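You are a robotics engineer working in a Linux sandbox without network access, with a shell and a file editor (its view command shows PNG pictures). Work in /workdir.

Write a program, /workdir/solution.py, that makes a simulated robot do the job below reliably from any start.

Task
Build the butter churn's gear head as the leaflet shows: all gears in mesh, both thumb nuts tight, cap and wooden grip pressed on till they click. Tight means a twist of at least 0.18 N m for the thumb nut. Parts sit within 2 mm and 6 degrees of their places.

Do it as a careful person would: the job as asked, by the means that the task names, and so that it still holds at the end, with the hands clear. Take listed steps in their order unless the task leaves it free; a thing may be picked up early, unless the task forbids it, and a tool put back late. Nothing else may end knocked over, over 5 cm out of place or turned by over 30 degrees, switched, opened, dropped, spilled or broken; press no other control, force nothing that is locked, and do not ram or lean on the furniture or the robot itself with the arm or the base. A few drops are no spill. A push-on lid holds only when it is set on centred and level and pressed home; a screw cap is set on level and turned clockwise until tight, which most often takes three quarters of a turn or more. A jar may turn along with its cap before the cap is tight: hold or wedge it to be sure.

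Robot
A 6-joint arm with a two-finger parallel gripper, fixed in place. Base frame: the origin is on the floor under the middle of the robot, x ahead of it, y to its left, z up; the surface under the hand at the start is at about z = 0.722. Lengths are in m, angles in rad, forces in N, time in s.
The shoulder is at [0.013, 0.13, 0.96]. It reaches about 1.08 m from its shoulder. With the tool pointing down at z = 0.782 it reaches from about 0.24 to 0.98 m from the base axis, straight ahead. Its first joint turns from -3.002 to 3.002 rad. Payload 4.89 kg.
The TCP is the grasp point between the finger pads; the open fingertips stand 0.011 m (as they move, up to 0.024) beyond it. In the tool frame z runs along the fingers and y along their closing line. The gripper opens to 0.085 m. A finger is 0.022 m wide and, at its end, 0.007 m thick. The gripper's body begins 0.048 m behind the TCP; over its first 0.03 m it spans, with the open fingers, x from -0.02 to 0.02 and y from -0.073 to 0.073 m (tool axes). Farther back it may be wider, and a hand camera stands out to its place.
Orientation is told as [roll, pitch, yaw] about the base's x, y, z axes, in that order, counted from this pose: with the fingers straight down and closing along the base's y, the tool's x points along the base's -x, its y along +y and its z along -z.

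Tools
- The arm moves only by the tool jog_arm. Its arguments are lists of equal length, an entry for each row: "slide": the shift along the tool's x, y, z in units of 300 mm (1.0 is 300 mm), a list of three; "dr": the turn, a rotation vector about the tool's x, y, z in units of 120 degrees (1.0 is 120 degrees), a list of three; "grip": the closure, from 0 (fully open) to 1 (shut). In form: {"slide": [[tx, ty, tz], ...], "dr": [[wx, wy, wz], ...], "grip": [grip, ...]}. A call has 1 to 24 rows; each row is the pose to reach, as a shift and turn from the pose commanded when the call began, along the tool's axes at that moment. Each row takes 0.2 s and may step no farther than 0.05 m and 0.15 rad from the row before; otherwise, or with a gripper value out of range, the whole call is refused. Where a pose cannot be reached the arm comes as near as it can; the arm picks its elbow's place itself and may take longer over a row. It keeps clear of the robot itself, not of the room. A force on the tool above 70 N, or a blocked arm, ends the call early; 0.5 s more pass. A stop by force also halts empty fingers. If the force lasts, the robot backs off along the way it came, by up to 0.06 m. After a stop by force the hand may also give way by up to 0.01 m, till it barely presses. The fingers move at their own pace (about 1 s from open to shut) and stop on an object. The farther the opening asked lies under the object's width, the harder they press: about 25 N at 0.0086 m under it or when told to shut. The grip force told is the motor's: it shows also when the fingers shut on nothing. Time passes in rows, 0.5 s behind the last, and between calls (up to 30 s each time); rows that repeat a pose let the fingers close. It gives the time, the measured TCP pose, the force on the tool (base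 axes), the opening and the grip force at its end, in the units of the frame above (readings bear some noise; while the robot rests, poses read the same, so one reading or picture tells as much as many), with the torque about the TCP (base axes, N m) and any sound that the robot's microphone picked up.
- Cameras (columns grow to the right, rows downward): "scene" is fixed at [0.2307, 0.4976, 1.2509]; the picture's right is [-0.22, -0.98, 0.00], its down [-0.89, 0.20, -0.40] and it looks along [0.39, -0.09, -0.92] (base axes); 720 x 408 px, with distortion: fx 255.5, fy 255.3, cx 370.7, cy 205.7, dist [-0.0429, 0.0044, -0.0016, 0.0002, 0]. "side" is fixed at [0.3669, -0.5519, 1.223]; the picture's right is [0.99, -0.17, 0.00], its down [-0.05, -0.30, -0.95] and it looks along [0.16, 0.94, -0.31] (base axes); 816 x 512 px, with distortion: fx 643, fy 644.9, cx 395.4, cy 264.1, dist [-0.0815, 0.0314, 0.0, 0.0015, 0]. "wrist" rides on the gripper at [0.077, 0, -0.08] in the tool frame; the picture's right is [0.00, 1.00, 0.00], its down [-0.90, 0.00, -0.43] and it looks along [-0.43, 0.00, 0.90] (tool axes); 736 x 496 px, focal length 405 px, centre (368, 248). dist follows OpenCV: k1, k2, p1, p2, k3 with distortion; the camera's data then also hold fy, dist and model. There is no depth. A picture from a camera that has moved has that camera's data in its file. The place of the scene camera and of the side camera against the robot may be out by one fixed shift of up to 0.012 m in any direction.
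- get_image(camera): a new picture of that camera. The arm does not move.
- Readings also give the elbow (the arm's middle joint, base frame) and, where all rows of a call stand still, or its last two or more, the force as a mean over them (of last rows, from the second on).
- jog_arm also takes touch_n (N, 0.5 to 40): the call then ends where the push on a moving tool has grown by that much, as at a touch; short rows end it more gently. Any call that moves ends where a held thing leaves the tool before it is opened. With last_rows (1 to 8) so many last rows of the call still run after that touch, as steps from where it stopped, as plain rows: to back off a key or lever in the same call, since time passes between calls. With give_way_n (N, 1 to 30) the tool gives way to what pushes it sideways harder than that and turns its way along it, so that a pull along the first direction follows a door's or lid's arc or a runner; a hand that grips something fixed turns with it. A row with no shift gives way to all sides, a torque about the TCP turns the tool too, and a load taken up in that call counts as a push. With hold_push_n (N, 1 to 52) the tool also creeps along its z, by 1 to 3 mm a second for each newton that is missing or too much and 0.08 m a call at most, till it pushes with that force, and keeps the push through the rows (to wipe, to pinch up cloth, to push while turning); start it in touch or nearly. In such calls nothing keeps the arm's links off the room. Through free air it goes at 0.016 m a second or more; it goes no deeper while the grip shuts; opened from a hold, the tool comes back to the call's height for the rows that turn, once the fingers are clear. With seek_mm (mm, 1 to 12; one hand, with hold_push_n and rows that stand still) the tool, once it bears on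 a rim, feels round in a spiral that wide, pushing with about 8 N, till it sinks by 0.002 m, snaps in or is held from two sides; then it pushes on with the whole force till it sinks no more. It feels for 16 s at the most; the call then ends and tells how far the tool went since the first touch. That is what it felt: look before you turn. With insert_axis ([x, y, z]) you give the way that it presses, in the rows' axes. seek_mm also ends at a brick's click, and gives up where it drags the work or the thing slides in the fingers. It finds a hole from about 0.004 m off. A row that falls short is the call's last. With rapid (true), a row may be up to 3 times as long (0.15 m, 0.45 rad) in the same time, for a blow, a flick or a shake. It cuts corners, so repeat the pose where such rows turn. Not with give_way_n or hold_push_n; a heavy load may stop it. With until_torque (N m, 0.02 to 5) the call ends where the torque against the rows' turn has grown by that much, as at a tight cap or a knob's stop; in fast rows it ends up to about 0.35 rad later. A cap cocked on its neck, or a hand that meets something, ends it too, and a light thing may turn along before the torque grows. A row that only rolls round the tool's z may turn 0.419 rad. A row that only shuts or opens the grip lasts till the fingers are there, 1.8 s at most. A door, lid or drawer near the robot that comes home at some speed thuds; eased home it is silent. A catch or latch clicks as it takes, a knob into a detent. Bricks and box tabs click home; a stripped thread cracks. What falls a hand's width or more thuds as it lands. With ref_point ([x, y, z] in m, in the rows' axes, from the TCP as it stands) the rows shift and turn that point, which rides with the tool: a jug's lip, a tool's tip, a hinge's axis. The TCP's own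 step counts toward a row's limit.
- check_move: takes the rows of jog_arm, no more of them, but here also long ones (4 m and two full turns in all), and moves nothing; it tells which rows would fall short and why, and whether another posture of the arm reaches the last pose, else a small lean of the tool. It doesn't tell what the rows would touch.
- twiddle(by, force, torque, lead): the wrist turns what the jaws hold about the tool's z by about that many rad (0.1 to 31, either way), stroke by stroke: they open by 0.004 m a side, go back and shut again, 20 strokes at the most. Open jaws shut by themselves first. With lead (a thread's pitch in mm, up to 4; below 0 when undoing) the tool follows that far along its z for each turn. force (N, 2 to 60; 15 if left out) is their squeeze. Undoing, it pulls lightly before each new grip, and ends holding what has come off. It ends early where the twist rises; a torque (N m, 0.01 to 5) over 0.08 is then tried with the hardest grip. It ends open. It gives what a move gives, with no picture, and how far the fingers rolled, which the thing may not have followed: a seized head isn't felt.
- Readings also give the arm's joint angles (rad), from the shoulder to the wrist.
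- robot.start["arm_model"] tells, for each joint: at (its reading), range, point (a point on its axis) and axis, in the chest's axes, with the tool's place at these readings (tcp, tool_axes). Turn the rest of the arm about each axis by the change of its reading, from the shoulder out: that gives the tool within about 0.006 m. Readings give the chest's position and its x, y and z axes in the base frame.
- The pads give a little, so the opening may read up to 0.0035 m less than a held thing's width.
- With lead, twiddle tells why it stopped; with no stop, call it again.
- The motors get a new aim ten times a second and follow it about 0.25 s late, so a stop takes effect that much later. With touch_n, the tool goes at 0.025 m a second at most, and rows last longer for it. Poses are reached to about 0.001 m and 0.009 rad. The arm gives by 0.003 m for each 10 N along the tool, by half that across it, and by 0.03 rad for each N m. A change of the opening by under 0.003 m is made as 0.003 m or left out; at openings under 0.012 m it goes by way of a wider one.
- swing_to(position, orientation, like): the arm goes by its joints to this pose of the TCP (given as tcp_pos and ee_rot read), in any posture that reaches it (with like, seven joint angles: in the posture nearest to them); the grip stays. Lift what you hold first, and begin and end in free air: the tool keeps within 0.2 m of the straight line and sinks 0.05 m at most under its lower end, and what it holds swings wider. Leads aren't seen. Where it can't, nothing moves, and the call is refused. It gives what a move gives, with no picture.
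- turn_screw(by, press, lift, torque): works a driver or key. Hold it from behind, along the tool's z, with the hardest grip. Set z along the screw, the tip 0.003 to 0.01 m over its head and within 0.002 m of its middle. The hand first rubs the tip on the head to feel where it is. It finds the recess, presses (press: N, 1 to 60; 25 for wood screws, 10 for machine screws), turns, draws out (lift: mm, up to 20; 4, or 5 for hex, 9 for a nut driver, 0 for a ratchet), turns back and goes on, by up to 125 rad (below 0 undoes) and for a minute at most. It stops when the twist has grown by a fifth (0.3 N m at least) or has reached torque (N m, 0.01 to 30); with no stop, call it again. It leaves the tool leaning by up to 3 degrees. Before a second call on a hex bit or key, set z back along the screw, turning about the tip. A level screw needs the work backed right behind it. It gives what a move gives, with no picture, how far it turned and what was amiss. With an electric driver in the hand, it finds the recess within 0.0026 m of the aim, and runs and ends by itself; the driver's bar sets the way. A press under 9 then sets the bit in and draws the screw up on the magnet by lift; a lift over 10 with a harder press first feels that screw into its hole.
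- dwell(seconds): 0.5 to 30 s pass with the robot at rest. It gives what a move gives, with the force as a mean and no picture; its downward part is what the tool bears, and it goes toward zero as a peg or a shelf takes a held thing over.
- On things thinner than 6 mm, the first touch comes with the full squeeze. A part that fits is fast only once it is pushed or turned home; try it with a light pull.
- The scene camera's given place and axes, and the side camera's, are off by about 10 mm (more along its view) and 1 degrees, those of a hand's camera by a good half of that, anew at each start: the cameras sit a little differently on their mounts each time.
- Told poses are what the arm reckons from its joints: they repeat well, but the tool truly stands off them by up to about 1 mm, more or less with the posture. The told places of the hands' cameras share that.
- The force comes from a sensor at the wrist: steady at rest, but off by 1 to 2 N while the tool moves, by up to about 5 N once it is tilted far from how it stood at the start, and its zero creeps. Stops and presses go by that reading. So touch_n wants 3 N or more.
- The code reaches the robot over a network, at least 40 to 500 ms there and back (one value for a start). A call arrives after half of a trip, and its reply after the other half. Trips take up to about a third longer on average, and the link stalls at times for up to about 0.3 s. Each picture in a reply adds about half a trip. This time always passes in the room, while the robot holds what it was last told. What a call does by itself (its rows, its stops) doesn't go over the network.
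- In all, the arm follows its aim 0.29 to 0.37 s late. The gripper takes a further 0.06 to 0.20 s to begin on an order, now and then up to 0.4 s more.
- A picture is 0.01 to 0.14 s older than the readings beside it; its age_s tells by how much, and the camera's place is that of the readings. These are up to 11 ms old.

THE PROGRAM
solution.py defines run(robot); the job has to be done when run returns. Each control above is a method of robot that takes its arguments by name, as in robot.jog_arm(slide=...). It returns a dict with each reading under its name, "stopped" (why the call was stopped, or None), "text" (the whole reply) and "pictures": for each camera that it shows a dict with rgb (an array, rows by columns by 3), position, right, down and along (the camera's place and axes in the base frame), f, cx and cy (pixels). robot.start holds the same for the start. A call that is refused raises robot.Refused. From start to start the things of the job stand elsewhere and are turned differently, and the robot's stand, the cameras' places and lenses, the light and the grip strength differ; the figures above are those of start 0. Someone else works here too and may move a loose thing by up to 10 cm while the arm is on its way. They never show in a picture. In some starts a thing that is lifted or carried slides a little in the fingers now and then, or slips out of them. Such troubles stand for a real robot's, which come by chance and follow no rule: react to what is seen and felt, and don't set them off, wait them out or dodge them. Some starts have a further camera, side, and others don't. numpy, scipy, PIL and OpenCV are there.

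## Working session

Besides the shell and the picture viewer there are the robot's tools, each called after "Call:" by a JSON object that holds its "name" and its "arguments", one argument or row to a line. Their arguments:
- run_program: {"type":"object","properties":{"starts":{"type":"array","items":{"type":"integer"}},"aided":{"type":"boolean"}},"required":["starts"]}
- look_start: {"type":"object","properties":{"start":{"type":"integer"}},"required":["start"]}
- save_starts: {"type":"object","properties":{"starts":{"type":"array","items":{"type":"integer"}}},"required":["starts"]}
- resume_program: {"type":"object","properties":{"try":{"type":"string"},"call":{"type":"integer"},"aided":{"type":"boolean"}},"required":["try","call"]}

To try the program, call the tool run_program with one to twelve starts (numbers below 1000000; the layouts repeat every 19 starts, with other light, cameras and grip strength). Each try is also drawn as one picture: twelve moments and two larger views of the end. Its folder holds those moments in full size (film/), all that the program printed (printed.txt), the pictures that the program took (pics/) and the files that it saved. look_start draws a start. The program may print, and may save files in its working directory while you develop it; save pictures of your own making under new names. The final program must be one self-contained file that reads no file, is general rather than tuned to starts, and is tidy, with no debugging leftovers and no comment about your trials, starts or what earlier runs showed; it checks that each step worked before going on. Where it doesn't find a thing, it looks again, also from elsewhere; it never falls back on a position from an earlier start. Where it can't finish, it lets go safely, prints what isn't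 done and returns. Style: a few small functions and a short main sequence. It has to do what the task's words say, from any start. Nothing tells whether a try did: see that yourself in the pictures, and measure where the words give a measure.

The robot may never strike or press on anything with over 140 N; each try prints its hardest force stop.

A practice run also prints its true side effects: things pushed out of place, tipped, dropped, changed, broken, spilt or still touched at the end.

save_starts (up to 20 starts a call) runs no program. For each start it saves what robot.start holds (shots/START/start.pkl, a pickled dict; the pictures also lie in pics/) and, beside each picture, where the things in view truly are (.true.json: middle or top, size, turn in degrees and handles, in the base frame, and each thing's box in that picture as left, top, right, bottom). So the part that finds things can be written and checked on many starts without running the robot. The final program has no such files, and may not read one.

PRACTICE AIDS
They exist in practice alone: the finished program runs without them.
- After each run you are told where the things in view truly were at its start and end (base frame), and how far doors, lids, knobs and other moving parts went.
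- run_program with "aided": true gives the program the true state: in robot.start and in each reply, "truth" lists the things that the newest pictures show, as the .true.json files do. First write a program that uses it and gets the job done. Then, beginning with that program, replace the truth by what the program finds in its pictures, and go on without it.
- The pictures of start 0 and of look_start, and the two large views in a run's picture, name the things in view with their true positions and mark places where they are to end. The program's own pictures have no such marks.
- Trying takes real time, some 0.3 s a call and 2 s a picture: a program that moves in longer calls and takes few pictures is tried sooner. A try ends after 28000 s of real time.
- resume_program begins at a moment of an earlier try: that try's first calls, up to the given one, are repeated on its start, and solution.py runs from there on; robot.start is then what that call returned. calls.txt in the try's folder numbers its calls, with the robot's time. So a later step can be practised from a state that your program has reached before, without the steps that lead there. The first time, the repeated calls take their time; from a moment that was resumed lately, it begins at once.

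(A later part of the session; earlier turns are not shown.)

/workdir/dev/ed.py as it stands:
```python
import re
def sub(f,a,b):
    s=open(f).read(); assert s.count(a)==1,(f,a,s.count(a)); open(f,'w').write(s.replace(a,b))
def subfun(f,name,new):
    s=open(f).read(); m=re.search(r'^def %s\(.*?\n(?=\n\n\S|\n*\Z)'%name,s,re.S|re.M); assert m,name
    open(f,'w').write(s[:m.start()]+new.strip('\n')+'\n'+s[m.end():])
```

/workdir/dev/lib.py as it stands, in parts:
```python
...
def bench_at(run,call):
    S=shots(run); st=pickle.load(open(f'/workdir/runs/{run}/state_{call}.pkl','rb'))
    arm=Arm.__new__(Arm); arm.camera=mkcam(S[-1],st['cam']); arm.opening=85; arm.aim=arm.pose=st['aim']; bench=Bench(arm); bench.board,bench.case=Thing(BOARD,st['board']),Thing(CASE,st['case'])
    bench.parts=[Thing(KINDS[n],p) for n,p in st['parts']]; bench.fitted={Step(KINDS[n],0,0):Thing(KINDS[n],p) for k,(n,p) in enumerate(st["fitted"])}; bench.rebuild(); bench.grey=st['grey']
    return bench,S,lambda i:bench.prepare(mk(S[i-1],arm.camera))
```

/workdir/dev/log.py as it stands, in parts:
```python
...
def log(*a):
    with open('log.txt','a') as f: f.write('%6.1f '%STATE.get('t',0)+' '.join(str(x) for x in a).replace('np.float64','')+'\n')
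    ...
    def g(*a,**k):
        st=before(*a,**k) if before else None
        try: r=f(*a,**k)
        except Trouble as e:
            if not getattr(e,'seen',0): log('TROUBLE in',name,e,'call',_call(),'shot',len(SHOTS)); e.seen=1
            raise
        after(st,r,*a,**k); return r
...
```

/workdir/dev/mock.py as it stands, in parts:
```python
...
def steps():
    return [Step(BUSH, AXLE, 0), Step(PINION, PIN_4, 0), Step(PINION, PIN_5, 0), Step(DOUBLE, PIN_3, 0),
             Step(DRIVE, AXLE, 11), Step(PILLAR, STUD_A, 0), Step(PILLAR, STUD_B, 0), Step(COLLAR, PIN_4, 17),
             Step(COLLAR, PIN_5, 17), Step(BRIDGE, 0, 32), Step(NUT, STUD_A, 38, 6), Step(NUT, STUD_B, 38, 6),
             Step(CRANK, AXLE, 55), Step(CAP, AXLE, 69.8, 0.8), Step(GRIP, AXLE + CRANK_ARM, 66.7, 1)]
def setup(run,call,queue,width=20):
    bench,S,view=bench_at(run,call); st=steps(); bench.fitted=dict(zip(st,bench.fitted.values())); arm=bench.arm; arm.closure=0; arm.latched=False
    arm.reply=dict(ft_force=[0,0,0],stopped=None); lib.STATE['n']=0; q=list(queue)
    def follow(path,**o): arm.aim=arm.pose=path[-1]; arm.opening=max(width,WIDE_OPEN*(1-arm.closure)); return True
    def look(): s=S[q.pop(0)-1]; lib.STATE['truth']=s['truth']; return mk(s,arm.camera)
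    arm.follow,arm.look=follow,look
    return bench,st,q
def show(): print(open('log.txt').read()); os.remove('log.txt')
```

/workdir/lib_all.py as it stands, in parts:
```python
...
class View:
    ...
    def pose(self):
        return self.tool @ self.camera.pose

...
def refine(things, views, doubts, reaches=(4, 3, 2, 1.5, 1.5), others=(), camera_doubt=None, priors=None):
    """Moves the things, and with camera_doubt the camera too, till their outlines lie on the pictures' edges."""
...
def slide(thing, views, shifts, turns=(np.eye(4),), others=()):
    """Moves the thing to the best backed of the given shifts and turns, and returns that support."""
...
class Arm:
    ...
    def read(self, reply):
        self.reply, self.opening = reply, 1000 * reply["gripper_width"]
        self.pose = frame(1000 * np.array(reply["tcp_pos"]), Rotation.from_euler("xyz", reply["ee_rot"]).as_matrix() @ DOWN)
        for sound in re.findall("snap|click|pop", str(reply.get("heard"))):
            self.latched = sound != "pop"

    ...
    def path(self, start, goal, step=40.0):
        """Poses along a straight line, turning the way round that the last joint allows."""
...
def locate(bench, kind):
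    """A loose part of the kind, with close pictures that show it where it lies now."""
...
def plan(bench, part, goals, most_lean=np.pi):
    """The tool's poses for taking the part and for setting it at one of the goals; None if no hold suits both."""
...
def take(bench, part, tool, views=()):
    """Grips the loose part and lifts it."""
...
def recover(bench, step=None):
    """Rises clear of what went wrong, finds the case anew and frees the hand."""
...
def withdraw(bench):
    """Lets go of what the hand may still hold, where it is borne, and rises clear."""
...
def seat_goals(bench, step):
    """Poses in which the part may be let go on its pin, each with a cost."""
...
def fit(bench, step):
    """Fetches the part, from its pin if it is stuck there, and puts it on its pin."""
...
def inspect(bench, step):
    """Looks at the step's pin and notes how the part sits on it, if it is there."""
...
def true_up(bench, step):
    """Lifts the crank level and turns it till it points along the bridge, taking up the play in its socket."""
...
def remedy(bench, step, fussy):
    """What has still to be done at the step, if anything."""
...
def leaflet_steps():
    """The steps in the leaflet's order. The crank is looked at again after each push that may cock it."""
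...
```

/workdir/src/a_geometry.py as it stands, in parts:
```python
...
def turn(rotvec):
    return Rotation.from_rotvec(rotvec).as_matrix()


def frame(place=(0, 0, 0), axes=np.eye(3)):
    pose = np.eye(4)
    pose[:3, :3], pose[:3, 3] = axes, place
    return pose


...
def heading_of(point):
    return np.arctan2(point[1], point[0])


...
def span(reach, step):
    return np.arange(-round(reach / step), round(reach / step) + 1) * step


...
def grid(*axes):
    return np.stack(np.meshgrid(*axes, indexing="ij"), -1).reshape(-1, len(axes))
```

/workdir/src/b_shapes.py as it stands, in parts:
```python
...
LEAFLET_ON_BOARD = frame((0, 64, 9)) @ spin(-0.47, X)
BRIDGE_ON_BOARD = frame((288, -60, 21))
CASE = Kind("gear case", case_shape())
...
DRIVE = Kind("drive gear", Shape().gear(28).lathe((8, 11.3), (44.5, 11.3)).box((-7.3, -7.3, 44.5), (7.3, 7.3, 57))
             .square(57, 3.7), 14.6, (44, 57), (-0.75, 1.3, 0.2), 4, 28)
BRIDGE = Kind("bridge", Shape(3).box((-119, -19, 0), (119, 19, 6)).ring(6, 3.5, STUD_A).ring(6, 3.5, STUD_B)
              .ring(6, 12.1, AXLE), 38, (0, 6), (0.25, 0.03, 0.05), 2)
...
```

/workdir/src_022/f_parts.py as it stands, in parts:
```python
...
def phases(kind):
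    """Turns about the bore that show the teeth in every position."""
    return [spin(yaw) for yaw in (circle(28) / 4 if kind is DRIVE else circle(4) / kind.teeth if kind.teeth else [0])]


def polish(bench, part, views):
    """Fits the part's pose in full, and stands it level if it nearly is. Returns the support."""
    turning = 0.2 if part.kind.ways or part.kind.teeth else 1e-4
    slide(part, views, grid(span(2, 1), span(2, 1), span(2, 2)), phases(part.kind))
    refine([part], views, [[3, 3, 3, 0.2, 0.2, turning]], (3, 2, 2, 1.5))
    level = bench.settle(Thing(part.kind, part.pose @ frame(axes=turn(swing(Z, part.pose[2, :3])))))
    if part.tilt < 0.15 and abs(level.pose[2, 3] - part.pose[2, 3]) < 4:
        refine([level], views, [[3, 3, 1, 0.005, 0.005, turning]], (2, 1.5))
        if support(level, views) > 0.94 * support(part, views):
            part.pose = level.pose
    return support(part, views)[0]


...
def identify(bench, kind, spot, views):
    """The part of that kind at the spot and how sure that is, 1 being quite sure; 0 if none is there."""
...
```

View /workdir/pics/t.png

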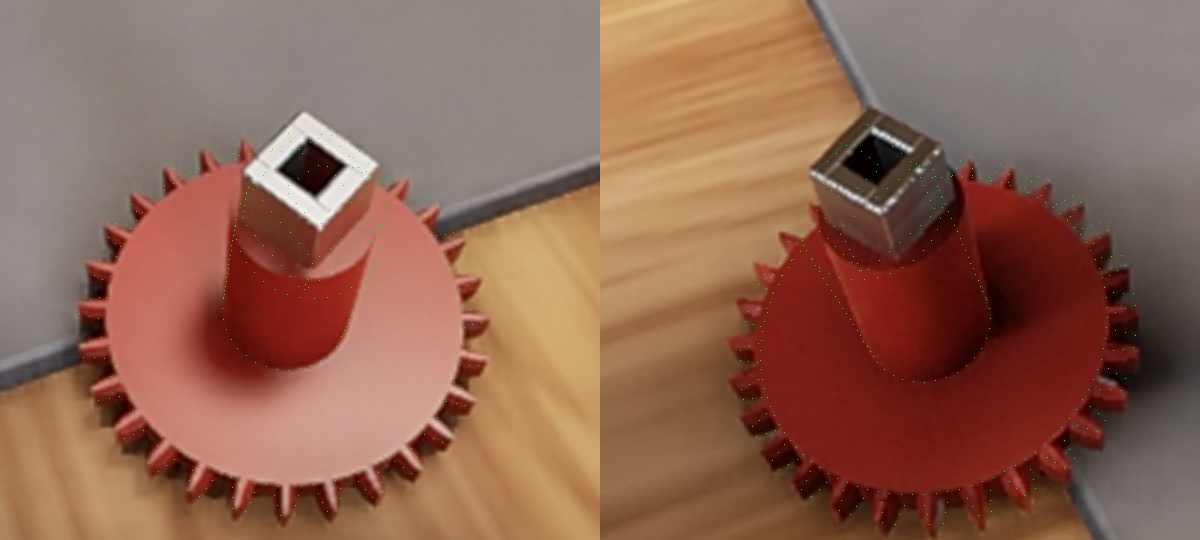

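```bash
cd /workdir; python3 - <<'E'
import sys; sys.path.insert(0,'dev')
from ed import *
sub('src/b_shapes.py','frame((288, -60, 21))','frame((290, -60, 21))')
sub('src/f_parts.py','''    refine([part], views, [[3, 3, 3, 0.2, 0.2, turning]], (3, 2, 2, 1.5))
''','''    refine([part], views, [[3, 3, 3, 0.2, 0.2, turning]], (3, 2, 2, 1.5))
    if part.kind.teeth and part.tilt > 0.05:
        slide(part, views, grid(*[span(0.7, 0.7)] * 3), [frame(axes=turn(lean)) for lean in grid(span(0.12, 0.04), span(0.12, 0.04), [0])])
        slide(part, views, np.zeros((1, 3)), phases(part.kind))
        refine([part], views, [[3, 3, 3, 0.2, 0.2, turning]], (3, 2, 2, 1.5))
''')
E
cat > dev/t7.py <<'E'
import lib
from lib import *
import time
b,S,view=bench_at('022_start66',156)
part=[p for p in b.parts if p.kind is DRIVE][0]; b.parts.remove(part)
for i in (51,58,71,84,91):
    V=[view(i),view(i+1)]; t0=time.time()
    sc,p=identify(b,DRIVE,frame(part.middle),V); print(sc,p.middle,np.degrees(p.tilt),np.degrees(heading_of(p.pose[:3,0]))%90,[(t['centre'],t['yaw']%90,t['tilt']) for t in S[i]['truth'] if t['name']=='drive gear'],time.time()-t0)
E
./py dev/t7.py; cat ev; cat dev/c2.py | head -40
```

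```text
1.6214693584281894 [239.   558.73 756.48] 10.714210900131645 73.52396849216154 [([0.239, 0.559, 0.757], 73.0, 11)] 4.4347076416015625
1.6075210682594008 [239.15 558.32 756.57] 10.635844312821153 72.05277385576134 [([0.239, 0.558, 0.757], 72.0, 11)] 4.480884552001953
1.5811100549220598 [240.49 558.84 756.64] 11.166849693669217 71.4578280615672 [([0.24, 0.559, 0.757], 72.0, 11)] 4.444901943206787
1.6242293734280109 [239.52 558.86 756.81] 10.874806917715839 59.10540491306914 [([0.24, 0.559, 0.757], 59.0, 11)] 4.412528038024902
1.6036434152612848 [239.65 558.63 756.57] 10.976042919182534 58.78629018420658 [([0.24, 0.558, 0.757], 58.0, 11)] 4.4189369678497314
#!/bin/bash
cd /workdir; (./py dev/c2.py 19 20 21 22 24 25 26 27 38 23 28 > /tmp/a.txt 2>&1 & ./py dev/c2.py 31 32 33 34 35 36 37 50 29 30 > /tmp/b.txt 2>&1; wait; cat /tmp/a.txt /tmp/b.txt)
import lib
from lib import *
import os,time,sys
for d in sorted(glob.glob('/workdir/runs/01[5679]*')):
    r=os.path.basename(d)
    if not os.path.exists(d+'/state.pkl') or (sys.argv[1:] and not any(r.endswith(a) for a in sys.argv[1:])): continue
    bench,S,view=bench_of(r); V=[view(s) for s in S if s['tag']=='survey']; lib.DEBUG=[]
    T=list({(t['name'],tuple(np.round(t['centre'],2))):t for s in S for t in s['truth'] if t['name'] in KINDS and t['name']!='gear case'}.values())
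    t0=time.time(); scan(bench,V,apply(bench.board.pose,np.array([0,-110,0.])),560); out=[]; sc=[]
    for t in T:
        c=1000*np.array(t['centre']); m=[p for p in bench.parts if p.kind.name==t['name'] and np.linalg.norm(p.middle-c)<15]
        if not m: out.append('MISS %s t%d %s'%(t['name'],t['tilt'],[('%.2f %.2f'%(x[1],x[3]),x[5]) for x in lib.DEBUG if x[0]==t['name'] and np.linalg.norm(x[2][:2]-c[:2])<30])); continue
        p=m[0]; e=np.linalg.norm(p.middle-c); tl=np.degrees(p.tilt); tt=t['tilt']
        if p.kind in TUBES: tl,tt=min(tl,180-tl),min(tt,180-tt)
        s=[x[3] for x in lib.DEBUG if x[4] is p][0]; sc.append(s)
        if e>2.5 or abs(tl-tt)>4 or s<(.33 if p.kind.teeth else .5): out.append('%s e%.1f t%d/%d s%.2f'%(t['name'],e,tl,tt,s))
    false=[(x[0][:6],round(x[3],2)) for x in lib.DEBUG if x[5] and x[3]>(.3 if KINDS[x[0]].teeth else .45) and not any(t['name']==x[0] and np.linalg.norm(x[4].middle-1000*np.array(t['centre']))<15 for t in T)]
    print(r[4:],'%.0fs'%(time.time()-t0),len(bench.parts),'; '.join(out),'FALSE' if false else '',str(false).replace('np.float64','') if false else '',flush=True)
```

```bash
cd /workdir; cat dev/mock.py; cat dev/t2.py; ./build dev/hooks.py dev/log.py; python3 -m pyflakes solution.py 2>&1 | head
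```

```text
"""stand-in arm: follows orders, returns queued stored pictures"""
import lib,os,time
from lib import *
os.chdir('/tmp'); 
if os.path.exists('log.txt'): os.remove('log.txt')
exec(open('/workdir/dev/log.py').read(),lib.__dict__)
from lib import *
def steps():
    return [Step(BUSH, AXLE, 0), Step(PINION, PIN_4, 0), Step(PINION, PIN_5, 0), Step(DOUBLE, PIN_3, 0),
             Step(DRIVE, AXLE, 11), Step(PILLAR, STUD_A, 0), Step(PILLAR, STUD_B, 0), Step(COLLAR, PIN_4, 17),
             Step(COLLAR, PIN_5, 17), Step(BRIDGE, 0, 32), Step(NUT, STUD_A, 38, 6), Step(NUT, STUD_B, 38, 6),
             Step(CRANK, AXLE, 55), Step(CAP, AXLE, 69.8, 0.8), Step(GRIP, AXLE + CRANK_ARM, 66.7, 1)]
def setup(run,call,queue,width=20):
    bench,S,view=bench_at(run,call); st=steps(); bench.fitted=dict(zip(st,bench.fitted.values())); arm=bench.arm; arm.closure=0; arm.latched=False
    arm.reply=dict(ft_force=[0,0,0],stopped=None); lib.STATE['n']=0; q=list(queue)
    def follow(path,**o): arm.aim=arm.pose=path[-1]; arm.opening=max(width,WIDE_OPEN*(1-arm.closure)); return True
    def look(): s=S[q.pop(0)-1]; lib.STATE['truth']=s['truth']; return mk(s,arm.camera)
    arm.follow,arm.look=follow,look
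    return bench,st,q
def show(): print(open('log.txt').read()); os.remove('log.txt')
from mock import *
for run,call,q in (('021_start8',469,[128,129]),('021_start7',429,[118,119])):
    t0=time.time(); b,st,_=setup(run,call,q); inspect(b,st[12]); print(remedy(b,st[12]),time.time()-t0)
    b,st,_=setup(run,call,q); b.case.pose=frame((40,-60,0))@b.case.pose@spin(.3); refind_case(b); print(time.time()-t0)
b,st,_=setup('021_start8',469,[125,126,127],16); inspect(b,st[12]); remedy(b,st[12]); true_up(b,st[12])
b,st,_=setup('021_start8',469,[130,131,132,133,134,135,136],22); fit(b,st[13]); inspect(b,st[13]); print(remedy(b,st[13])); press(b,st[13])
b,st,_=setup('021_start8',506,[139,140,141,142,143,144,145,146,147,146,147],26.4); fit(b,st[14]); inspect(b,st[14]); print(remedy(b,st[14])); press(b,st[14]); inspect(b,st[14]); inspect(b,st[12]); print(remedy(b,st[12]))
b,st,_=setup('021_start8',506,[139,140,141,142],26.4); part,views=locate(b,GRIP); t0=time.time(); g=plan(b,part,resting_goals(b,part)); print(time.time()-t0,(g[1]@inv(g[0])@part.pose).round(2)); rearrange(b,part,views)
b,st,_=setup('021_start8',469,[130,131,132,128,129,133],22); part,views=locate(b,CAP); g=plan(b,part,seat_goals(b,st[13]),1.15); take(b,part,g[0],views); recover(b)
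show()
python3.13: No module named pyflakes
```

```bash
cd /workdir; python3 - <<'E'
import sys; sys.path.insert(0,'dev')
from ed import *
subfun_='''def steps():
    return list(dict.fromkeys(leaflet_steps()))
'''
s=open('dev/mock.py').read(); a=s.index('def steps'); b=s.index('def setup'); open('dev/mock.py','w').write(s[:a]+subfun_+s[b:])
E
cat > dev/t2.py <<'E'
from mock import *
b,st,_=setup('022_start62',464,[136,137,138,139,140],16); inspect(b,st[12]) if 0 else None
b,st,_=setup('022_start60',156,[51,52,53,54,54,54,54],14.7); fit(b,st[4])
b,st,_=setup('022_start60',156,[51,52,53,55,56],14.7); part,views=locate(b,DRIVE); g=plan(b,part,seat_goals(b,st[4]),1.15); take(b,part,g[0],views); withdraw(b)
b,st,_=setup('022_start58',324,[100,101,102,103,104,105,106],38); fit(b,st[9]); inspect(b,st[9]); print(remedy(b,st[9],True))
b,st,_=setup('022_start58',324,[100,101,102,107,108],38);part,views=locate(b,BRIDGE); g=plan(b,part,seat_goals(b,st[9]),1.15); take(b,part,g[0],views); recover(b)
b,st,_=setup('022_start59',408,[115,116,117,118,119,120,121,122,123,124],16); fit(b,st[12]); inspect(b,st[12]); print(remedy(b,st[12],True)); true_up(b,st[12])
show()
E
./py dev/t2.py 2>&1 | cut -c1-170
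```

```text
None
<function _wrap.<locals>.g at 0x7faa22c00ea0>
   0.0 located drive gear [445.7 452.8 760.1] tilt 0.2 yaw 32 ERR [ 0.7 -0.2  0.1] truetilt 0 yaw 32 s 0.59 shot 0
   0.0 plan [0, 0] tip [ 0.   0.  45.5]
   0.0 reached [-0.05  0.19  0.05  0.02 -0.08 -0.05] drive gear [445.5 452.9 760.1] tilt 0.3 yaw 32 ERR [ 0.5 -0.1  0.1] truetilt 0 yaw 32
   0.0 took w 14.7 F [0 0 0]
   0.0  hold [-0.48 -0.16  1.42 -0.3   0.49  0.05] s 0.64/0.62 drive gear [593.6 458.5 902.9] tilt 0.2 yaw -45 ERR [ 0.6  0.5 -0.1] truetilt 0 yaw -45 shot 0
   0.0  case [0. 0. 0. 0. 0. 0.] HIDDEN ERR [0.4 0.6 0.4] truetilt 0 yaw -45
   0.0  hold [-0.22  0.03  0.35  0.03  0.11  0.04] s 0.63/0.63 drive gear [593.5 458.6 903.3] tilt 0.3 yaw -45 ERR [0.5 0.6 0.3] truetilt 0 yaw -45 shot 0
   0.0  case [0. 0. 0. 0. 0. 0.] HIDDEN ERR [0.4 0.6 0.4] truetilt 0 yaw -45
   0.0  hold [-0.05 -0.    0.08  0.02  0.    0.  ] s 0.62/0.63 drive gear [593.4 458.7 903.3] tilt 0.3 yaw -45 ERR [0.4 0.7 0.3] truetilt 0 yaw -45 shot 0
   0.0  case [0. 0. 0. 0. 0. 0.] HIDDEN ERR [0.4 0.6 0.4] truetilt 0 yaw -45
   0.0  hold [-0.    0.01  0.01 -0.01 -0.   -0.  ] s 0.62/0.62 drive gear [593.4 458.7 903.4] tilt 0.3 yaw -45 ERR [0.4 0.7 0.4] truetilt 0 yaw -45 shot 0
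   0.0  case [0. 0. 0. 0. 0. 0.] HIDDEN ERR [0.4 0.6 0.4] truetilt 0 yaw -45
   0.0 let go F [0 0 0] p [594.85 457.88 832.35]
   0.0 located drive gear [445.7 452.8 760.1] tilt 0.2 yaw 32 ERR [ 0.7 -0.2  0.1] truetilt 0 yaw 32 s 0.59 shot 0
   0.0 plan [0, 0] tip [ 0.   0.  45.5]
   0.0 reached [-0.05  0.19  0.05  0.02 -0.08 -0.05] drive gear [445.5 452.9 760.1] tilt 0.3 yaw 32 ERR [ 0.5 -0.1  0.1] truetilt 0 yaw 32
   0.0 took w 14.7 F [0 0 0]
   0.0 REFIND case [0. 0. 0. 0. 0. 0.] s [0.27 0.28 0.28] ERR [0.4 0.6 0.4] truetilt 0 yaw -45 shot 0
   0.0 SET_DOWN
   0.0 let go F [0 0 0] p [342.74 597.02 801.5 ]
   0.0 located bridge [900.9 208.3 746.3] tilt 0.3 yaw -45 ERR [-0.1  0.3  0.3] truetilt 0 yaw -45 s 0.83 shot 0
   0.0 plan [0, 1] tip [ 0. -0. -6.]
   0.0 reached [ 0.07  0.13 -0.08  0.38 -0.09 -0.04] bridge [901.  208.3 746.2] tilt 0.7 yaw -45 ERR [-0.   0.3  0.2] truetilt 0 yaw -45
   0.0 took w 38.0 F [0 0 0]
   0.0  hold [-0.52 -0.11  0.39 -0.11 -0.06  0.15] s 0.81/0.81 bridge [588.5 315.6 876.8] tilt 1.1 yaw -144 ERR [ 0.5  0.6 -0.2] truetilt 2 yaw -144 shot 0
   0.0  case [-0.    0.05 -0.2  -0.05 -0.04 -0.02] s 0.56 ERR [-0.3  0.1  0.3] truetilt 1 yaw -144
   0.0  hold [-0.11 -0.01  0.07 -0.14  0.01 -0.  ] s 0.74/0.74 bridge [562.7 352.  841.4] tilt 1.2 yaw -144 ERR [-0.3 -0.   0.4] truetilt 2 yaw -144 shot 0
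   0.0  case [0. 0. 0. 0. 0. 0.] HIDDEN ERR [-0.3  0.1  0.3] truetilt 1 yaw -144
   0.0 let go F [0 0 0] p [562.96 352.37 799.5 ]
   0.0  case [11.29  1.52 -0.24  0.09  0.18  2.2 ] s 0.48 ERR [ 0.3  0.2 -0.2] truetilt 1 yaw -142
   0.0 inspect [-0.38 -0.83 -0.25 -0.15 -0.04  0.01] bridge [555. 346. 785.] tilt 1.2 yaw -142 ERR [-0. -0. -0.] truetilt 1 yaw -142 s 0.81 shot 0
   0.0 located bridge [900.9 208.3 746.3] tilt 0.3 yaw -45 ERR [-0.1  0.3  0.3] truetilt 0 yaw -45 s 0.83 shot 0
   0.0 plan [0, 1] tip [ 0. -0. -6.]
   0.0 reached [ 0.07  0.13 -0.08  0.38 -0.09 -0.04] bridge [901.  208.3 746.2] tilt 0.7 yaw -45 ERR [-0.   0.3  0.2] truetilt 0 yaw -45
   0.0 took w 38.0 F [0 0 0]
   0.0 REFIND case [12.21  5.63  0.91  0.28 -1.05  0.54] s [-0.    0.11  0.13] ERR [ 2.6 -2.9  1.1] truetilt 1 yaw -142 shot 0
   0.0 SET_DOWN
   0.0 let go F [0 0 0] p [901.37 209.36 760.31]
   0.0 located crank [243.8 585.2 748. ] tilt 0.1 yaw 42 ERR [-0.2 -0.8 -1. ] truetilt 0 yaw 42 s 0.59 shot 0
   0.0 plan [0, 0] tip [38.85 -0.    2.25]
   0.0 reached [ 0.4   0.21 -0.01 -0.04  0.    0.06] crank [244.  585.7 748. ] tilt 0.1 yaw 42 ERR [-0.  -0.3 -1. ] truetilt 0 yaw 42
   0.0 took w 16.0 F [0 0 0]
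   0.0  hold [-1.06 -0.01  0.48  0.15 -0.04 -0.01] s 0.74/0.74 crank [602.3 414.8 892.2] tilt 0.3 yaw 136 ERR [ 0.3 -0.2 -0.8] truetilt 0 yaw 136 shot 0
   0.0  case [-0.16 -0.27 -0.07  0.03 -0.01  0.2 ] s 0.63 ERR [-0.5  0.3 -0.5] truetilt 0 yaw 142
   0.0  hold [ 0.01  0.   -0.    0.03  0.03  0.03] s 0.69/0.69 crank [602.  415.3 856.2] tilt 0.3 yaw 136 ERR [-0.   0.3 -0.8] truetilt 0 yaw 136 shot 0
   0.0  case [-0.12 -0.1  -0.19  0.04 -0.05 -0.03] s 0.54 ERR [-0.3  0.3 -0.7] truetilt 0 yaw 142
   0.0 let go F [0 0 0] p [601.46 416.03 834.35]
   0.0  case [ 0.43  0.36  0.23 -0.06 -0.08 -0.09] s 0.58 ERR [-0.9  0.2 -0.5] truetilt 0 yaw 142
   0.0 inspect [-0.14 -0.19  1.25 -0.81  5.98 -4.58] crank [600.3 415.8 822.5] tilt 5.8 yaw 137 ERR [ 0.3 -0.2 -0.5] truetilt 6 yaw 137 s 0.60 shot 0
   0.0 remedy true_up call 0
   0.0 TRUE_UP
   0.0 plan [6, 6] tip [38.85 -0.   -3.75]
   0.0 reached [-0.1  -0.3  -0.26 -0.24  0.13  0.05] crank [600.5 415.9 822.2] tilt 6.0 yaw 137 ERR [ 0.5 -0.1 -0.8] truetilt 6 yaw 137
   0.0 let go F [0 0 0] p [599.4  412.49 829.07]
```

```bash
cd /workdir; for s in 57 59 62 68; do awk '/===== bridge/{f=1} /===== thumb/{exit} f' runs/022_start$s/log.txt | grep -E "STOP|let go" | cut -c1-200; done; ./build dev/hooks.py dev/log.py
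```

```text
 606.4 let go F [-0.2  0.7  0.7] p [601.1 403.1 799.3]
 716.4 let go F [ 0.1 -0.3 -0.9] p [589.1 421.4 801.2]
 807.2 let go F [-0.5  0.2  0.3] p [563.8 396.6 802.4]
 865.2 let go F [-0.2  0.3 -0.7] p [453.1 392.  800.9]
```

Call:
{"name": "run_program", "arguments": {
  "starts": [79,80,81,85,86,88,89,90,91,92,93,94],
  "aided": true
}}

```text
start 79: the program ran to its end; ended at 2798 s after 1364 calls; force stops 0; side effects: none; picture: runs/023_start79/film.png
truly, at the start (base frame, m): gear case middle [0.632, 0.42, 0.781], turned -45.0 degrees; wide bush middle [0.536, 0.395, 0.737], turned 53.0 degrees; pinion middle [0.647, 0.165, 0.736], turned 88.0 degrees; collar middle [0.58, 0.227, 0.729], turned 57.0 degrees; pinion middle [0.772, 0.047, 0.738], turned -149.0 degrees; collar middle [0.714, 0.095, 0.729], turned 51.0 degrees; double gear middle [0.292, 0.588, 0.746], turned 34.0 degrees; drive gear middle [0.445, 0.453, 0.76], turned 32.0 degrees; pillar middle [0.803, 0.218, 0.747], turned -71.0 degrees; pillar middle [0.802, 0.115, 0.747], turned -92.0 degrees; bridge middle [0.865, 0.243, 0.746], turned -45.0 degrees; crank middle [0.225, 0.632, 0.749], turned -134.0 degrees; thumb nut middle [0.902, 0.277, 0.738], turned -126.0 degrees; thumb nut middle [0.858, 0.333, 0.738], turned 1.0 degrees; axle cap middle [0.409, 0.674, 0.739], turned 180.0 degrees; wooden grip middle [0.333, 0.482, 0.74], turned -167.0 degrees
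truly, at the end (base frame, m): gear case middle [0.632, 0.42, 0.781], turned -45.0 degrees; wide bush middle [0.595, 0.457, 0.758], turned -20.0 degrees; pinion middle [0.661, 0.391, 0.76], turned 50.0 degrees; collar middle [0.58, 0.227, 0.729], turned 57.0 degrees; pinion middle [0.683, 0.37, 0.76], turned -179.0 degrees; collar middle [0.714, 0.095, 0.729], turned 51.0 degrees; double gear middle [0.631, 0.422, 0.767], turned -76.0 degrees; drive gear middle [0.594, 0.457, 0.792], turned -42.0 degrees; pillar middle [0.706, 0.346, 0.768], turned -117.0 degrees; pillar middle [0.558, 0.495, 0.768], turned -137.0 degrees; bridge middle [0.865, 0.243, 0.746], turned -45.0 degrees; crank middle [0.225, 0.632, 0.749], turned -134.0 degrees; thumb nut middle [0.902, 0.277, 0.738], turned -126.0 degrees; thumb nut middle [0.858, 0.333, 0.738], turned 1.0 degrees; axle cap middle [0.409, 0.674, 0.739], turned 180.0 degrees; wooden grip middle [0.333, 0.482, 0.74], turned -167.0 degrees
Trying again: the pillar is nowhere to be seen.
Trying again: the pillar is nowhere to be seen.
Trying again: the pillar is nowhere to be seen.
Trying again: the pillar is nowhere to be seen.
Trying again: the pillar is nowhere to be seen.
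Trying again: the pillar is nowhere to be seen.
Trying again: the pillar is nowhere to be seen.
Stopped: the pillar is not in its place. Not done: pillar, collar, collar, bridge, thumb nut, thumb nut, crank, wooden grip, axle cap.

start 80: the simulator could not run this start; take another

start 81: the simulator could not run this start; take another

start 85: the simulator could not run this start; take another

start 86: the program ran to its end; ended at 4484 s after 1539 calls; force stops 0; side effects: none; picture: runs/023_start86/film.png
truly, at the start (base frame, m): gear case middle [0.566, 0.556, 0.781], turned -21.0 degrees; wide bush middle [0.169, 0.695, 0.737], turned 3.0 degrees; pinion middle [0.777, 0.252, 0.739], turned 37.0 degrees; collar middle [0.595, 0.27, 0.738], turned 163.0 degrees; pinion middle [0.481, 0.334, 0.737], turned 86.0 degrees; collar middle [0.576, 0.312, 0.738], turned -114.0 degrees; double gear middle [0.405, 0.753, 0.746], turned -101.0 degrees; drive gear middle [0.405, 0.482, 0.76], turned 123.0 degrees; pillar middle [0.822, 0.158, 0.747], turned -116.0 degrees; pillar middle [0.54, 0.243, 0.731], turned -46.0 degrees; bridge middle [0.759, 0.349, 0.746], turned -45.0 degrees; crank middle [0.105, 0.735, 0.749], turned 46.0 degrees; thumb nut middle [0.797, 0.394, 0.738], turned -99.0 degrees; thumb nut middle [0.645, 0.298, 0.738], turned -153.0 degrees; axle cap middle [0.525, 0.372, 0.739], turned 3.0 degrees; wooden grip middle [0.319, 0.838, 0.744], turned 129.0 degrees
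truly, at the end (base frame, m): gear case middle [0.566, 0.556, 0.781], turned -21.0 degrees; wide bush middle [0.516, 0.575, 0.758], turned -93.0 degrees; pinion middle [0.632, 0.531, 0.76], turned 11.0 degrees; collar middle [0.632, 0.53, 0.776], turned 126.0 degrees; pinion middle [0.604, 0.542, 0.76], turned 50.0 degrees; collar middle [0.604, 0.541, 0.776], turned -151.0 degrees; double gear middle [0.564, 0.557, 0.767], turned 179.0 degrees; drive gear middle [0.516, 0.575, 0.792], turned 76.0 degrees; pillar middle [0.468, 0.594, 0.768], turned -133.0 degrees; pillar middle [0.664, 0.518, 0.768], turned -18.0 degrees; bridge middle [0.565, 0.555, 0.787], turned -21.0 degrees; crank middle [0.56, 0.58, 0.816], turned 10.0 degrees; thumb nut middle [0.664, 0.518, 0.797], turned -144.0 degrees; thumb nut middle [0.468, 0.594, 0.797], turned 155.0 degrees; axle cap middle [0.525, 0.372, 0.739], turned 3.0 degrees; wooden grip middle [0.314, 0.834, 0.744], turned -152.0 degrees
Trying again: the crank is nowhere to be seen.
Trying again: the crank is nowhere to be seen.
Trying again: the crank is nowhere to be seen.
Trying again: the crank is nowhere to be seen.
Trying again: the arm stopped on its way (out of reach).
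Trying again: the crank is nowhere to be seen.
Trying again: the crank is nowhere to be seen.
Stopped: the crank is not in its place. Not done: crank, wooden grip, axle cap.

start 88: the program ran to its end; ended at 4409 s after 1478 calls; force stops 0; side effects: none; picture: runs/023_start88/film.png
truly, at the start (base frame, m): gear case middle [0.609, 0.445, 0.779], turned 55.0 degrees; wide bush middle [0.78, 0.51, 0.737], turned -33.0 degrees; pinion middle [0.847, 0.296, 0.739], turned -30.0 degrees; collar middle [0.661, 0.305, 0.738], turned 133.0 degrees; pinion middle [0.953, 0.059, 0.739], turned 153.0 degrees; collar middle [1.001, 0.318, 0.738], turned 19.0 degrees; double gear middle [0.577, 0.757, 0.746], turned -143.0 degrees; drive gear middle [0.435, 0.677, 0.76], turned 22.0 degrees; pillar middle [0.702, 0.337, 0.747], turned 148.0 degrees; pillar middle [0.878, 0.045, 0.731], turned 133.0 degrees; bridge middle [0.946, 0.294, 0.746], turned -46.0 degrees; crank middle [0.467, 0.814, 0.749], turned 148.0 degrees; thumb nut middle [0.937, 0.207, 0.738], turned -172.0 degrees; thumb nut middle [1.04, 0.161, 0.738], turned -52.0 degrees; axle cap middle [0.729, 0.605, 0.739], turned -53.0 degrees; wooden grip middle [0.689, 0.656, 0.744], turned 125.0 degrees
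truly, at the end (base frame, m): gear case middle [0.608, 0.444, 0.779], turned 54.0 degrees; wide bush middle [0.577, 0.402, 0.755], turned 0.0 degrees; pinion middle [0.632, 0.477, 0.759], turned 52.0 degrees; collar middle [0.631, 0.477, 0.775], turned 171.0 degrees; pinion middle [0.649, 0.502, 0.76], turned -164.0 degrees; collar middle [0.649, 0.502, 0.776], turned 53.0 degrees; double gear middle [0.606, 0.443, 0.766], turned -38.0 degrees; drive gear middle [0.577, 0.401, 0.789], turned 56.0 degrees; pillar middle [0.546, 0.359, 0.764], turned -171.0 degrees; pillar middle [0.67, 0.53, 0.768], turned -143.0 degrees; bridge middle [0.608, 0.444, 0.785], turned 54.0 degrees; crank middle [0.585, 0.437, 0.817], turned 40.0 degrees; thumb nut middle [0.546, 0.359, 0.793], turned -90.0 degrees; thumb nut middle [0.669, 0.529, 0.797], turned -17.0 degrees; axle cap middle [0.729, 0.605, 0.739], turned -53.0 degrees; wooden grip middle [0.602, 0.478, 0.799], turned -140.0 degrees
Trying again: the crank is nowhere to be seen.
Trying again: the crank is nowhere to be seen.
Trying again: the crank is nowhere to be seen.
Trying again: the arm stopped on its way (out of reach).
Trying again: the crank is nowhere to be seen.
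Trying again: the crank is nowhere to be seen.
Stopped: the crank is not in its place. Not done: crank, axle cap.

start 89: the program ran to its end; ended at 3957 s after 1381 calls; force stops 0; side effects: none; picture: runs/023_start89/film.png
truly, at the start (base frame, m): gear case middle [0.609, 0.393, 0.781], turned -135.0 degrees; wide bush middle [0.312, 0.527, 0.737], turned 85.0 degrees; pinion middle [0.811, 0.399, 0.739], turned 159.0 degrees; collar middle [0.809, 0.183, 0.738], turned 112.0 degrees; pinion middle [0.784, 0.136, 0.739], turned -20.0 degrees; collar middle [0.644, 0.179, 0.738], turned -113.0 degrees; double gear middle [0.475, 0.566, 0.746], turned 33.0 degrees; drive gear middle [0.187, 0.737, 0.76], turned 102.0 degrees; pillar middle [0.476, 0.478, 0.747], turned 22.0 degrees; pillar middle [0.504, 0.422, 0.747], turned -106.0 degrees; bridge middle [0.791, 0.31, 0.746], turned -44.0 degrees; crank middle [0.355, 0.724, 0.749], turned 73.0 degrees; thumb nut middle [0.865, 0.343, 0.738], turned 158.0 degrees; thumb nut middle [0.716, 0.091, 0.732], turned -132.0 degrees; axle cap middle [0.255, 0.649, 0.739], turned -84.0 degrees; wooden grip middle [0.415, 0.485, 0.744], turned 138.0 degrees
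truly, at the end (base frame, m): gear case middle [0.608, 0.394, 0.781], turned -135.0 degrees; wide bush middle [0.646, 0.431, 0.758], turned 73.0 degrees; pinion middle [0.58, 0.365, 0.76], turned -133.0 degrees; collar middle [0.558, 0.344, 0.776], turned 154.0 degrees; pinion middle [0.558, 0.344, 0.76], turned 30.0 degrees; collar middle [0.58, 0.365, 0.776], turned -66.0 degrees; double gear middle [0.61, 0.395, 0.767], turned 37.0 degrees; drive gear middle [0.646, 0.431, 0.792], turned 49.0 degrees; pillar middle [0.534, 0.32, 0.768], turned 43.0 degrees; pillar middle [0.683, 0.468, 0.768], turned -99.0 degrees; bridge middle [0.608, 0.393, 0.787], turned -135.0 degrees; crank middle [0.619, 0.399, 0.822], turned -131.0 degrees; thumb nut middle [0.683, 0.468, 0.797], turned 174.0 degrees; thumb nut middle [0.534, 0.319, 0.797], turned -146.0 degrees; axle cap middle [0.255, 0.649, 0.739], turned -84.0 degrees; wooden grip middle [0.588, 0.364, 0.831], turned 134.0 degrees
Trying again: the fingers missed the pinion.
Trying again: the wooden grip is nowhere to be seen.
Trying again: the wooden grip is nowhere to be seen.
Trying again: the wooden grip is nowhere to be seen.
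Trying again: the arm stopped on its way (out of reach).
Trying again: the wooden grip is nowhere to be seen.
Trying again: the wooden grip is nowhere to be seen.
Stopped: the wooden grip is not in its place. Not done: wooden grip, crank, axle cap.

start 90: the program ran to its end; ended at 1931 s after 632 calls; force stops 0; side effects: none; picture: runs/023_start90/film.png
truly, at the start (base frame, m): gear case middle [0.717, 0.461, 0.781], turned -43.0 degrees; wide bush middle [0.599, 0.446, 0.737], turned -67.0 degrees; pinion middle [0.877, 0.485, 0.739], turned -98.0 degrees; collar middle [0.732, 0.298, 0.738], turned -20.0 degrees; pinion middle [0.669, 0.389, 0.739], turned 29.0 degrees; collar middle [0.905, 0.079, 0.738], turned 156.0 degrees; double gear middle [0.448, 0.503, 0.746], turned 29.0 degrees; drive gear middle [0.317, 0.71, 0.76], turned 171.0 degrees; pillar middle [0.766, 0.528, 0.747], turned -57.0 degrees; pillar middle [0.971, 0.049, 0.747], turned 96.0 degrees; bridge middle [0.957, 0.293, 0.746], turned -43.0 degrees; crank middle [0.445, 0.67, 0.749], turned 70.0 degrees; thumb nut middle [0.813, 0.161, 0.738], turned 111.0 degrees; thumb nut middle [1.033, 0.143, 0.738], turned 19.0 degrees; axle cap middle [0.568, 0.392, 0.739], turned 4.0 degrees; wooden grip middle [0.572, 0.683, 0.744], turned -7.0 degrees
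truly, at the end (base frame, m): gear case middle [0.718, 0.462, 0.781], turned -43.0 degrees; wide bush middle [0.679, 0.498, 0.758], turned -162.0 degrees; pinion middle [0.77, 0.413, 0.76], turned 24.0 degrees; collar middle [0.747, 0.434, 0.776], turned -78.0 degrees; pinion middle [0.747, 0.434, 0.76], turned -29.0 degrees; collar middle [0.77, 0.413, 0.776], turned 111.0 degrees; double gear middle [0.715, 0.463, 0.767], turned -43.0 degrees; drive gear middle [0.679, 0.498, 0.792], turned 47.0 degrees; pillar middle [0.64, 0.533, 0.768], turned -150.0 degrees; pillar middle [0.795, 0.391, 0.768], turned 55.0 degrees; bridge middle [0.718, 0.461, 0.787], turned -43.0 degrees; crank middle [0.709, 0.471, 0.823], turned -43.0 degrees; thumb nut middle [0.641, 0.533, 0.797], turned 50.0 degrees; thumb nut middle [0.795, 0.39, 0.797], turned -21.0 degrees; axle cap middle [0.679, 0.498, 0.83], turned -69.0 degrees; wooden grip middle [0.741, 0.44, 0.839], turned 169.0 degrees
Trying again: the arm stopped on its way (stopped in row 4: the held thing left the tool; the commanded pose is now the measured one).
Trying again: the fingers missed the collar.
Trying again: the arm stopped on its way (stopped in row 8: the held thing left the tool; the commanded pose is now the measured one).
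The gear head is built.

start 91: the simulator could not run this start; take another

start 92: the program ran to its end; ended at 2261 s after 702 calls; force stops 0; side effects: none; picture: runs/023_start92/film.png
truly, at the start (base frame, m): gear case middle [0.624, 0.58, 0.781], turned -45.0 degrees; wide bush middle [0.567, 0.497, 0.737], turned -162.0 degrees; pinion middle [0.695, 0.417, 0.739], turned -98.0 degrees; collar middle [0.569, 0.379, 0.729], turned 96.0 degrees; pinion middle [0.889, 0.482, 0.739], turned 42.0 degrees; collar middle [0.767, 0.244, 0.738], turned 17.0 degrees; double gear middle [0.459, 0.578, 0.746], turned 42.0 degrees; drive gear middle [0.264, 0.786, 0.76], turned -63.0 degrees; pillar middle [0.825, 0.56, 0.747], turned 57.0 degrees; pillar middle [0.521, 0.547, 0.747], turned 20.0 degrees; bridge middle [0.858, 0.403, 0.746], turned -45.0 degrees; crank middle [0.374, 0.728, 0.749], turned -160.0 degrees; thumb nut middle [0.862, 0.232, 0.738], turned 125.0 degrees; thumb nut middle [0.617, 0.411, 0.738], turned -168.0 degrees; axle cap middle [0.701, 0.66, 0.739], turned -166.0 degrees; wooden grip middle [0.479, 0.681, 0.744], turned -74.0 degrees
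truly, at the end (base frame, m): gear case middle [0.625, 0.579, 0.781], turned -45.0 degrees; wide bush middle [0.588, 0.616, 0.758], turned 126.0 degrees; pinion middle [0.654, 0.55, 0.76], turned -169.0 degrees; collar middle [0.654, 0.55, 0.776], turned 32.0 degrees; pinion middle [0.676, 0.529, 0.76], turned 161.0 degrees; collar middle [0.676, 0.529, 0.776], turned -44.0 degrees; double gear middle [0.624, 0.581, 0.767], turned -38.0 degrees; drive gear middle [0.588, 0.616, 0.792], turned -136.0 degrees; pillar middle [0.699, 0.505, 0.768], turned -9.0 degrees; pillar middle [0.551, 0.653, 0.768], turned -72.0 degrees; bridge middle [0.626, 0.578, 0.787], turned -45.0 degrees; crank middle [0.615, 0.587, 0.823], turned -46.0 degrees; thumb nut middle [0.7, 0.505, 0.797], turned 61.0 degrees; thumb nut middle [0.551, 0.653, 0.797], turned 101.0 degrees; axle cap middle [0.588, 0.616, 0.83], turned 149.0 degrees; wooden grip middle [0.646, 0.555, 0.839], turned 152.0 degrees
Trying again: the arm stopped on its way (stopped in row 6: the held thing left the tool; the commanded pose is now the measured one).
Trying again: the arm stopped on its way (stopped in row 1: the held thing left the tool; the commanded pose is now the measured one).
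The gear head is built.

start 93: the simulator could not run this start; take another

start 94: the program ran to its end; ended at 2257 s after 664 calls; force stops 0; side effects: none; picture: runs/023_start94/film.png
truly, at the start (base frame, m): gear case middle [0.61, 0.435, 0.781], turned -44.0 degrees; wide bush middle [0.442, 0.468, 0.737], turned 31.0 degrees; pinion middle [0.641, 0.522, 0.739], turned 43.0 degrees; collar middle [0.906, 0.105, 0.738], turned -60.0 degrees; pinion middle [0.727, 0.466, 0.739], turned -128.0 degrees; collar middle [0.564, 0.266, 0.738], turned -168.0 degrees; double gear middle [0.47, 0.356, 0.746], turned -20.0 degrees; drive gear middle [0.248, 0.6, 0.76], turned -179.0 degrees; pillar middle [0.586, 0.563, 0.747], turned 165.0 degrees; pillar middle [0.808, 0.03, 0.747], turned -125.0 degrees; bridge middle [0.847, 0.264, 0.746], turned -44.0 degrees; crank middle [0.422, 0.717, 0.749], turned 163.0 degrees; thumb nut middle [0.869, 0.084, 0.738], turned -27.0 degrees; thumb nut middle [0.637, 0.169, 0.735], turned 129.0 degrees; axle cap middle [0.535, 0.389, 0.739], turned -46.0 degrees; wooden grip middle [0.548, 0.648, 0.744], turned -8.0 degrees
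truly, at the end (base frame, m): gear case middle [0.61, 0.435, 0.781], turned -44.0 degrees; wide bush middle [0.572, 0.472, 0.758], turned -55.0 degrees; pinion middle [0.639, 0.407, 0.76], turned -5.0 degrees; collar middle [0.661, 0.387, 0.776], turned -104.0 degrees; pinion middle [0.661, 0.387, 0.76], turned 170.0 degrees; collar middle [0.639, 0.407, 0.776], turned 137.0 degrees; double gear middle [0.608, 0.437, 0.767], turned -91.0 degrees; drive gear middle [0.572, 0.472, 0.792], turned 53.0 degrees; pillar middle [0.534, 0.508, 0.768], turned 94.0 degrees; pillar middle [0.686, 0.362, 0.768], turned -152.0 degrees; bridge middle [0.61, 0.435, 0.787], turned -44.0 degrees; crank middle [0.422, 0.717, 0.749], turned 163.0 degrees; thumb nut middle [0.359, 0.517, 0.738], turned -48.0 degrees; thumb nut middle [0.534, 0.507, 0.797], turned -117.0 degrees; axle cap middle [0.535, 0.389, 0.739], turned -46.0 degrees; wooden grip middle [0.549, 0.654, 0.744], turned 73.0 degrees
Trying again: the arm stopped on its way (stopped in row 5: the held thing left the tool; the commanded pose is now the measured one).
Trying again: the thumb nut does not find its pin.
Trying again: the arm stopped on its way (out of reach).
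Trying again: the arm stopped on its way (out of reach).
Trying again: the thumb nut does not find its pin.
Trying again: the thumb nut does not find its pin.
Trying again: the arm stopped on its way (out of reach).
Stopped: the thumb nut is not in its place. Not done: thumb nut, thumb nut, crank, wooden grip, axle cap.
```

```bash
cd /workdir; ls runs | grep 023; for s in 80 81 85 91 93; do ls runs/023_start$s 2>/dev/null | tr '\n' ' '; tail -2 runs/023_start$s/log.txt 2>/dev/null| cut -c1-150; done; cat > dev/lg <<'E'
#!/bin/bash
# dev/lg RUN 'from regex' nth lines
awk -v p="$2" -v n="${3:-1}" '$0~p{c++} c>=n' /workdir/runs/$1/log.txt | head -${4:-30} | sed -E 's/the force on the tool changed by as much as was asked; the commanded pose now li?e?s? /touch/; s/; the commanded pose is now the( measured one)?//; s/stopped in //; s/ +/ /g; s/\[ /[/g' | cut -c1-175
E
chmod +x dev/lg; dev/lg 023_start79 '===== pillar' 2 22; echo; dev/lg 023_start86 '===== crank' 1 18
```

```text
023_start79
023_start80
023_start81
023_start85
023_start86
023_start88
023_start89
023_start90
023_start91
023_start92
023_start93
023_start94
log.txt pics printed.txt shots.pkl solution.py state_102.pkl state_130.pkl state_157.pkl state_187.pkl state_219.pkl state_22.pkl state_75.pkl 1090.1 survey shot 216
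1090.1 scan missing ['pillar'] -> ['pillar']
log.txt pics printed.txt shots.pkl solution.py state_102.pkl state_130.pkl state_162.pkl state_191.pkl state_22.pkl state_242.pkl state_274.pkl state_329.pkl state_409.pkl state_438.pkl state_75.pkl 1125.9 reached [ 0.06  0.07  0.03 -0.02  0.09  0.  ] thumb nut [642.9 232.7 738.4] tilt 0.1 yaw 0 ERR [-0.1 -0.3  0.4] truetilt 0 yaw -18
1129.8 took w 26.0 F [-0.1  1.3 -0.5]
log.txt pics printed.txt shots.pkl solution.py state_102.pkl state_158.pkl state_186.pkl state_217.pkl state_22.pkl state_244.pkl state_271.pkl state_297.pkl state_325.pkl state_354.pkl state_397.pkl state_442.pkl state_75.pkl 1532.8 scan missing ['crank'] -> ['crank']
1604.7 survey shot 167
log.txt pics printed.txt shots.pkl solution.py state_102.pkl state_128.pkl state_156.pkl state_189.pkl state_216.pkl state_22.pkl state_243.pkl state_269.pkl state_297.pkl state_326.pkl state_75.pkl 1018.0    STOP call 362 the twist at the wrist rose to the torque asked for  p [441.9 380.7 819.9] F [-0.1 -0.2 -0.2] w 38.8
1018.0 let go F [-0.1 -0.2 -0.2] p [441.9 380.7 819.9]
log.txt pics printed.txt shots.pkl solution.py state_101.pkl state_162.pkl state_188.pkl state_217.pkl state_22.pkl state_320.pkl state_347.pkl state_373.pkl state_399.pkl state_429.pkl state_472.pkl state_515.pkl state_75.pkl 1783.6 scan missing ['crank'] -> ['crank']
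1856.1 survey shot 193
 470.3 ===== pillar 104.9 call 226 shot 69 cpu 101
 479.9 located pillar [803.7 218.1 747. ] tilt 0.0 yaw -0 ERR [0.7 0.1 -0. ] truetilt 0 yaw -71 s 0.76 shot 71
 479.9 plan [0, 0] tip [0. -0. 7.]
 490.2 reached [-0.2 0.09 -0.18 -0.13 -0.09 -0. ] pillar [803.5 218.3 746.8] tilt 0.2 yaw -0 ERR [0.5 0.3 -0.2] truetilt 0 yaw -71
 493.6 took w 17.2 F [-0.9 -0.1 -0.5]
 496.3 hold [0.44 -0.06 -0.4 0.02 -0.38 -0. ] s 0.44/0.44 pillar [706.7 346.2 863.1] tilt 0.2 yaw -45 ERR [-0.3 0.2 -0.9] truetilt 0 yaw -116 shot 73
 496.3 case [-0.29 -0.56 -0.06 0.01 0. -0.1 ] s 0.50 ERR [-0.5 0.5 -0. ] truetilt 0 yaw -45
 498.2 hold [0.08 -0. -0.09 0. -0.03 -0. ] s 0.43/0.44 pillar [706. 346. 827.4] tilt 0.3 yaw -45 ERR [1. -0. -0.6] truetilt 0 yaw -117 shot 74
 498.2 case [0.26 0.14 -0.02 -0.01 0.01 -0. ] s 0.53 ERR [-0.1 0.4 -0.1] truetilt 0 yaw -45
 508.6 let go F [-0.4 -0.1 -0.1] p [706.1 346.2 784. ]
 520.3 case [0.2 -0.04 -0.12 0.02 -0.03 0.02] s 0.53 ERR [-0.1 0.3 -0.2] truetilt 0 yaw -45
 520.3 inspect NONE s 0.73 shot 76
 520.3 remedy fit call 253
 553.1 survey shot 88
 553.1 scan missing ['pillar'] -> ['pillar']
 593.8 survey shot 100
 593.8 scan missing ['pillar'] -> ['pillar']
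 632.8 survey shot 112
 632.8 scan missing ['pillar'] -> ['pillar']
 672.9 survey shot 124
 672.9 scan missing ['pillar'] -> ['pillar']
 712.6 survey shot 136

1321.9 ===== crank -52.9 call 439 shot 128 cpu 399
1335.1 located crank [105. 735.5 749. ] tilt 0.1 yaw 46 ERR [-0. 0.5 -0. ] truetilt 0 yaw 46 s 0.61 shot 130
1335.1 plan [0, 0] tip [38.85 0. 1.25]
1355.2 reached [0.01 -0.06 0.01 0.09 -0.2 0.11] crank [104.9 735.5 749.1] tilt 0.3 yaw 46 ERR [-0.1 0.5 0.1] truetilt 0 yaw 46
1359.1 took w 16.0 F [-1.4 -1.2 -1.3]
1363.7 hold [-0.3 0.37 0.1 0.07 -0.06 -0.1 ] s 0.54/0.55 crank [556.3 573.9 894.3] tilt 0.4 yaw -2 ERR [0.3 -0.1 0.3] truetilt 1 yaw -2 shot 132
1363.7 case [-0.15 0.15 0.12 -0.03 -0.02 -0.29] s 0.66 ERR [0. 0.1 1.1] truetilt 0 yaw -21
1368.3 hold [-0.04 -0.06 0.04 -0.24 0.13 -0. ] s 0.58/0.58 crank [556.4 574.2 858.1] tilt 0.5 yaw -2 ERR [-0.6 0.2 0.1] truetilt 1 yaw -2 shot 133
1368.3 case [-0.17 0.09 -0.15 -0. -0.04 0. ] s 0.67 ERR [-0.1 0.3 0.9] truetilt 0 yaw -21
1375.7 STOP call 458 row 15: touch p [556.9 573.8 845.6] F [-1. -1. -0.6] w 16.0
1379.0 STOP call 460 row 5: touch p [556.9 576.4 846.2] F [-1. -1.3 0.4] w 16.0
1382.2 STOP call 462 row 5: touch p [556.8 576.4 846.7] F [-1.1 -2. 0.9] w 16.0
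1385.9 STOP call 464 row 6: touch p [556.8 571.3 845.2] F [-1.2 -1.1 0.4] w 16.0
1389.4 STOP call 466 row 6: touch p [556.5 570.3 844.7] F [-0.6 -1. 0.7] w 16.0
1392.9 STOP call 468 row 5: touch p [556.8 576.8 845.9] F [-1.1 -1.6 1.2] w 16.0
1394.4 let go F [-0.8 -1.2 -1.1] p [556.2 575.3 846.7]
1408.5 case [0.18 -0.25 0.32 0.04 -0.14 0.14] s 0.57 ERR [-0.2 -0. 1.2] truetilt 0 yaw -21
1408.5 inspect NONE s 0.19 shot 135
```

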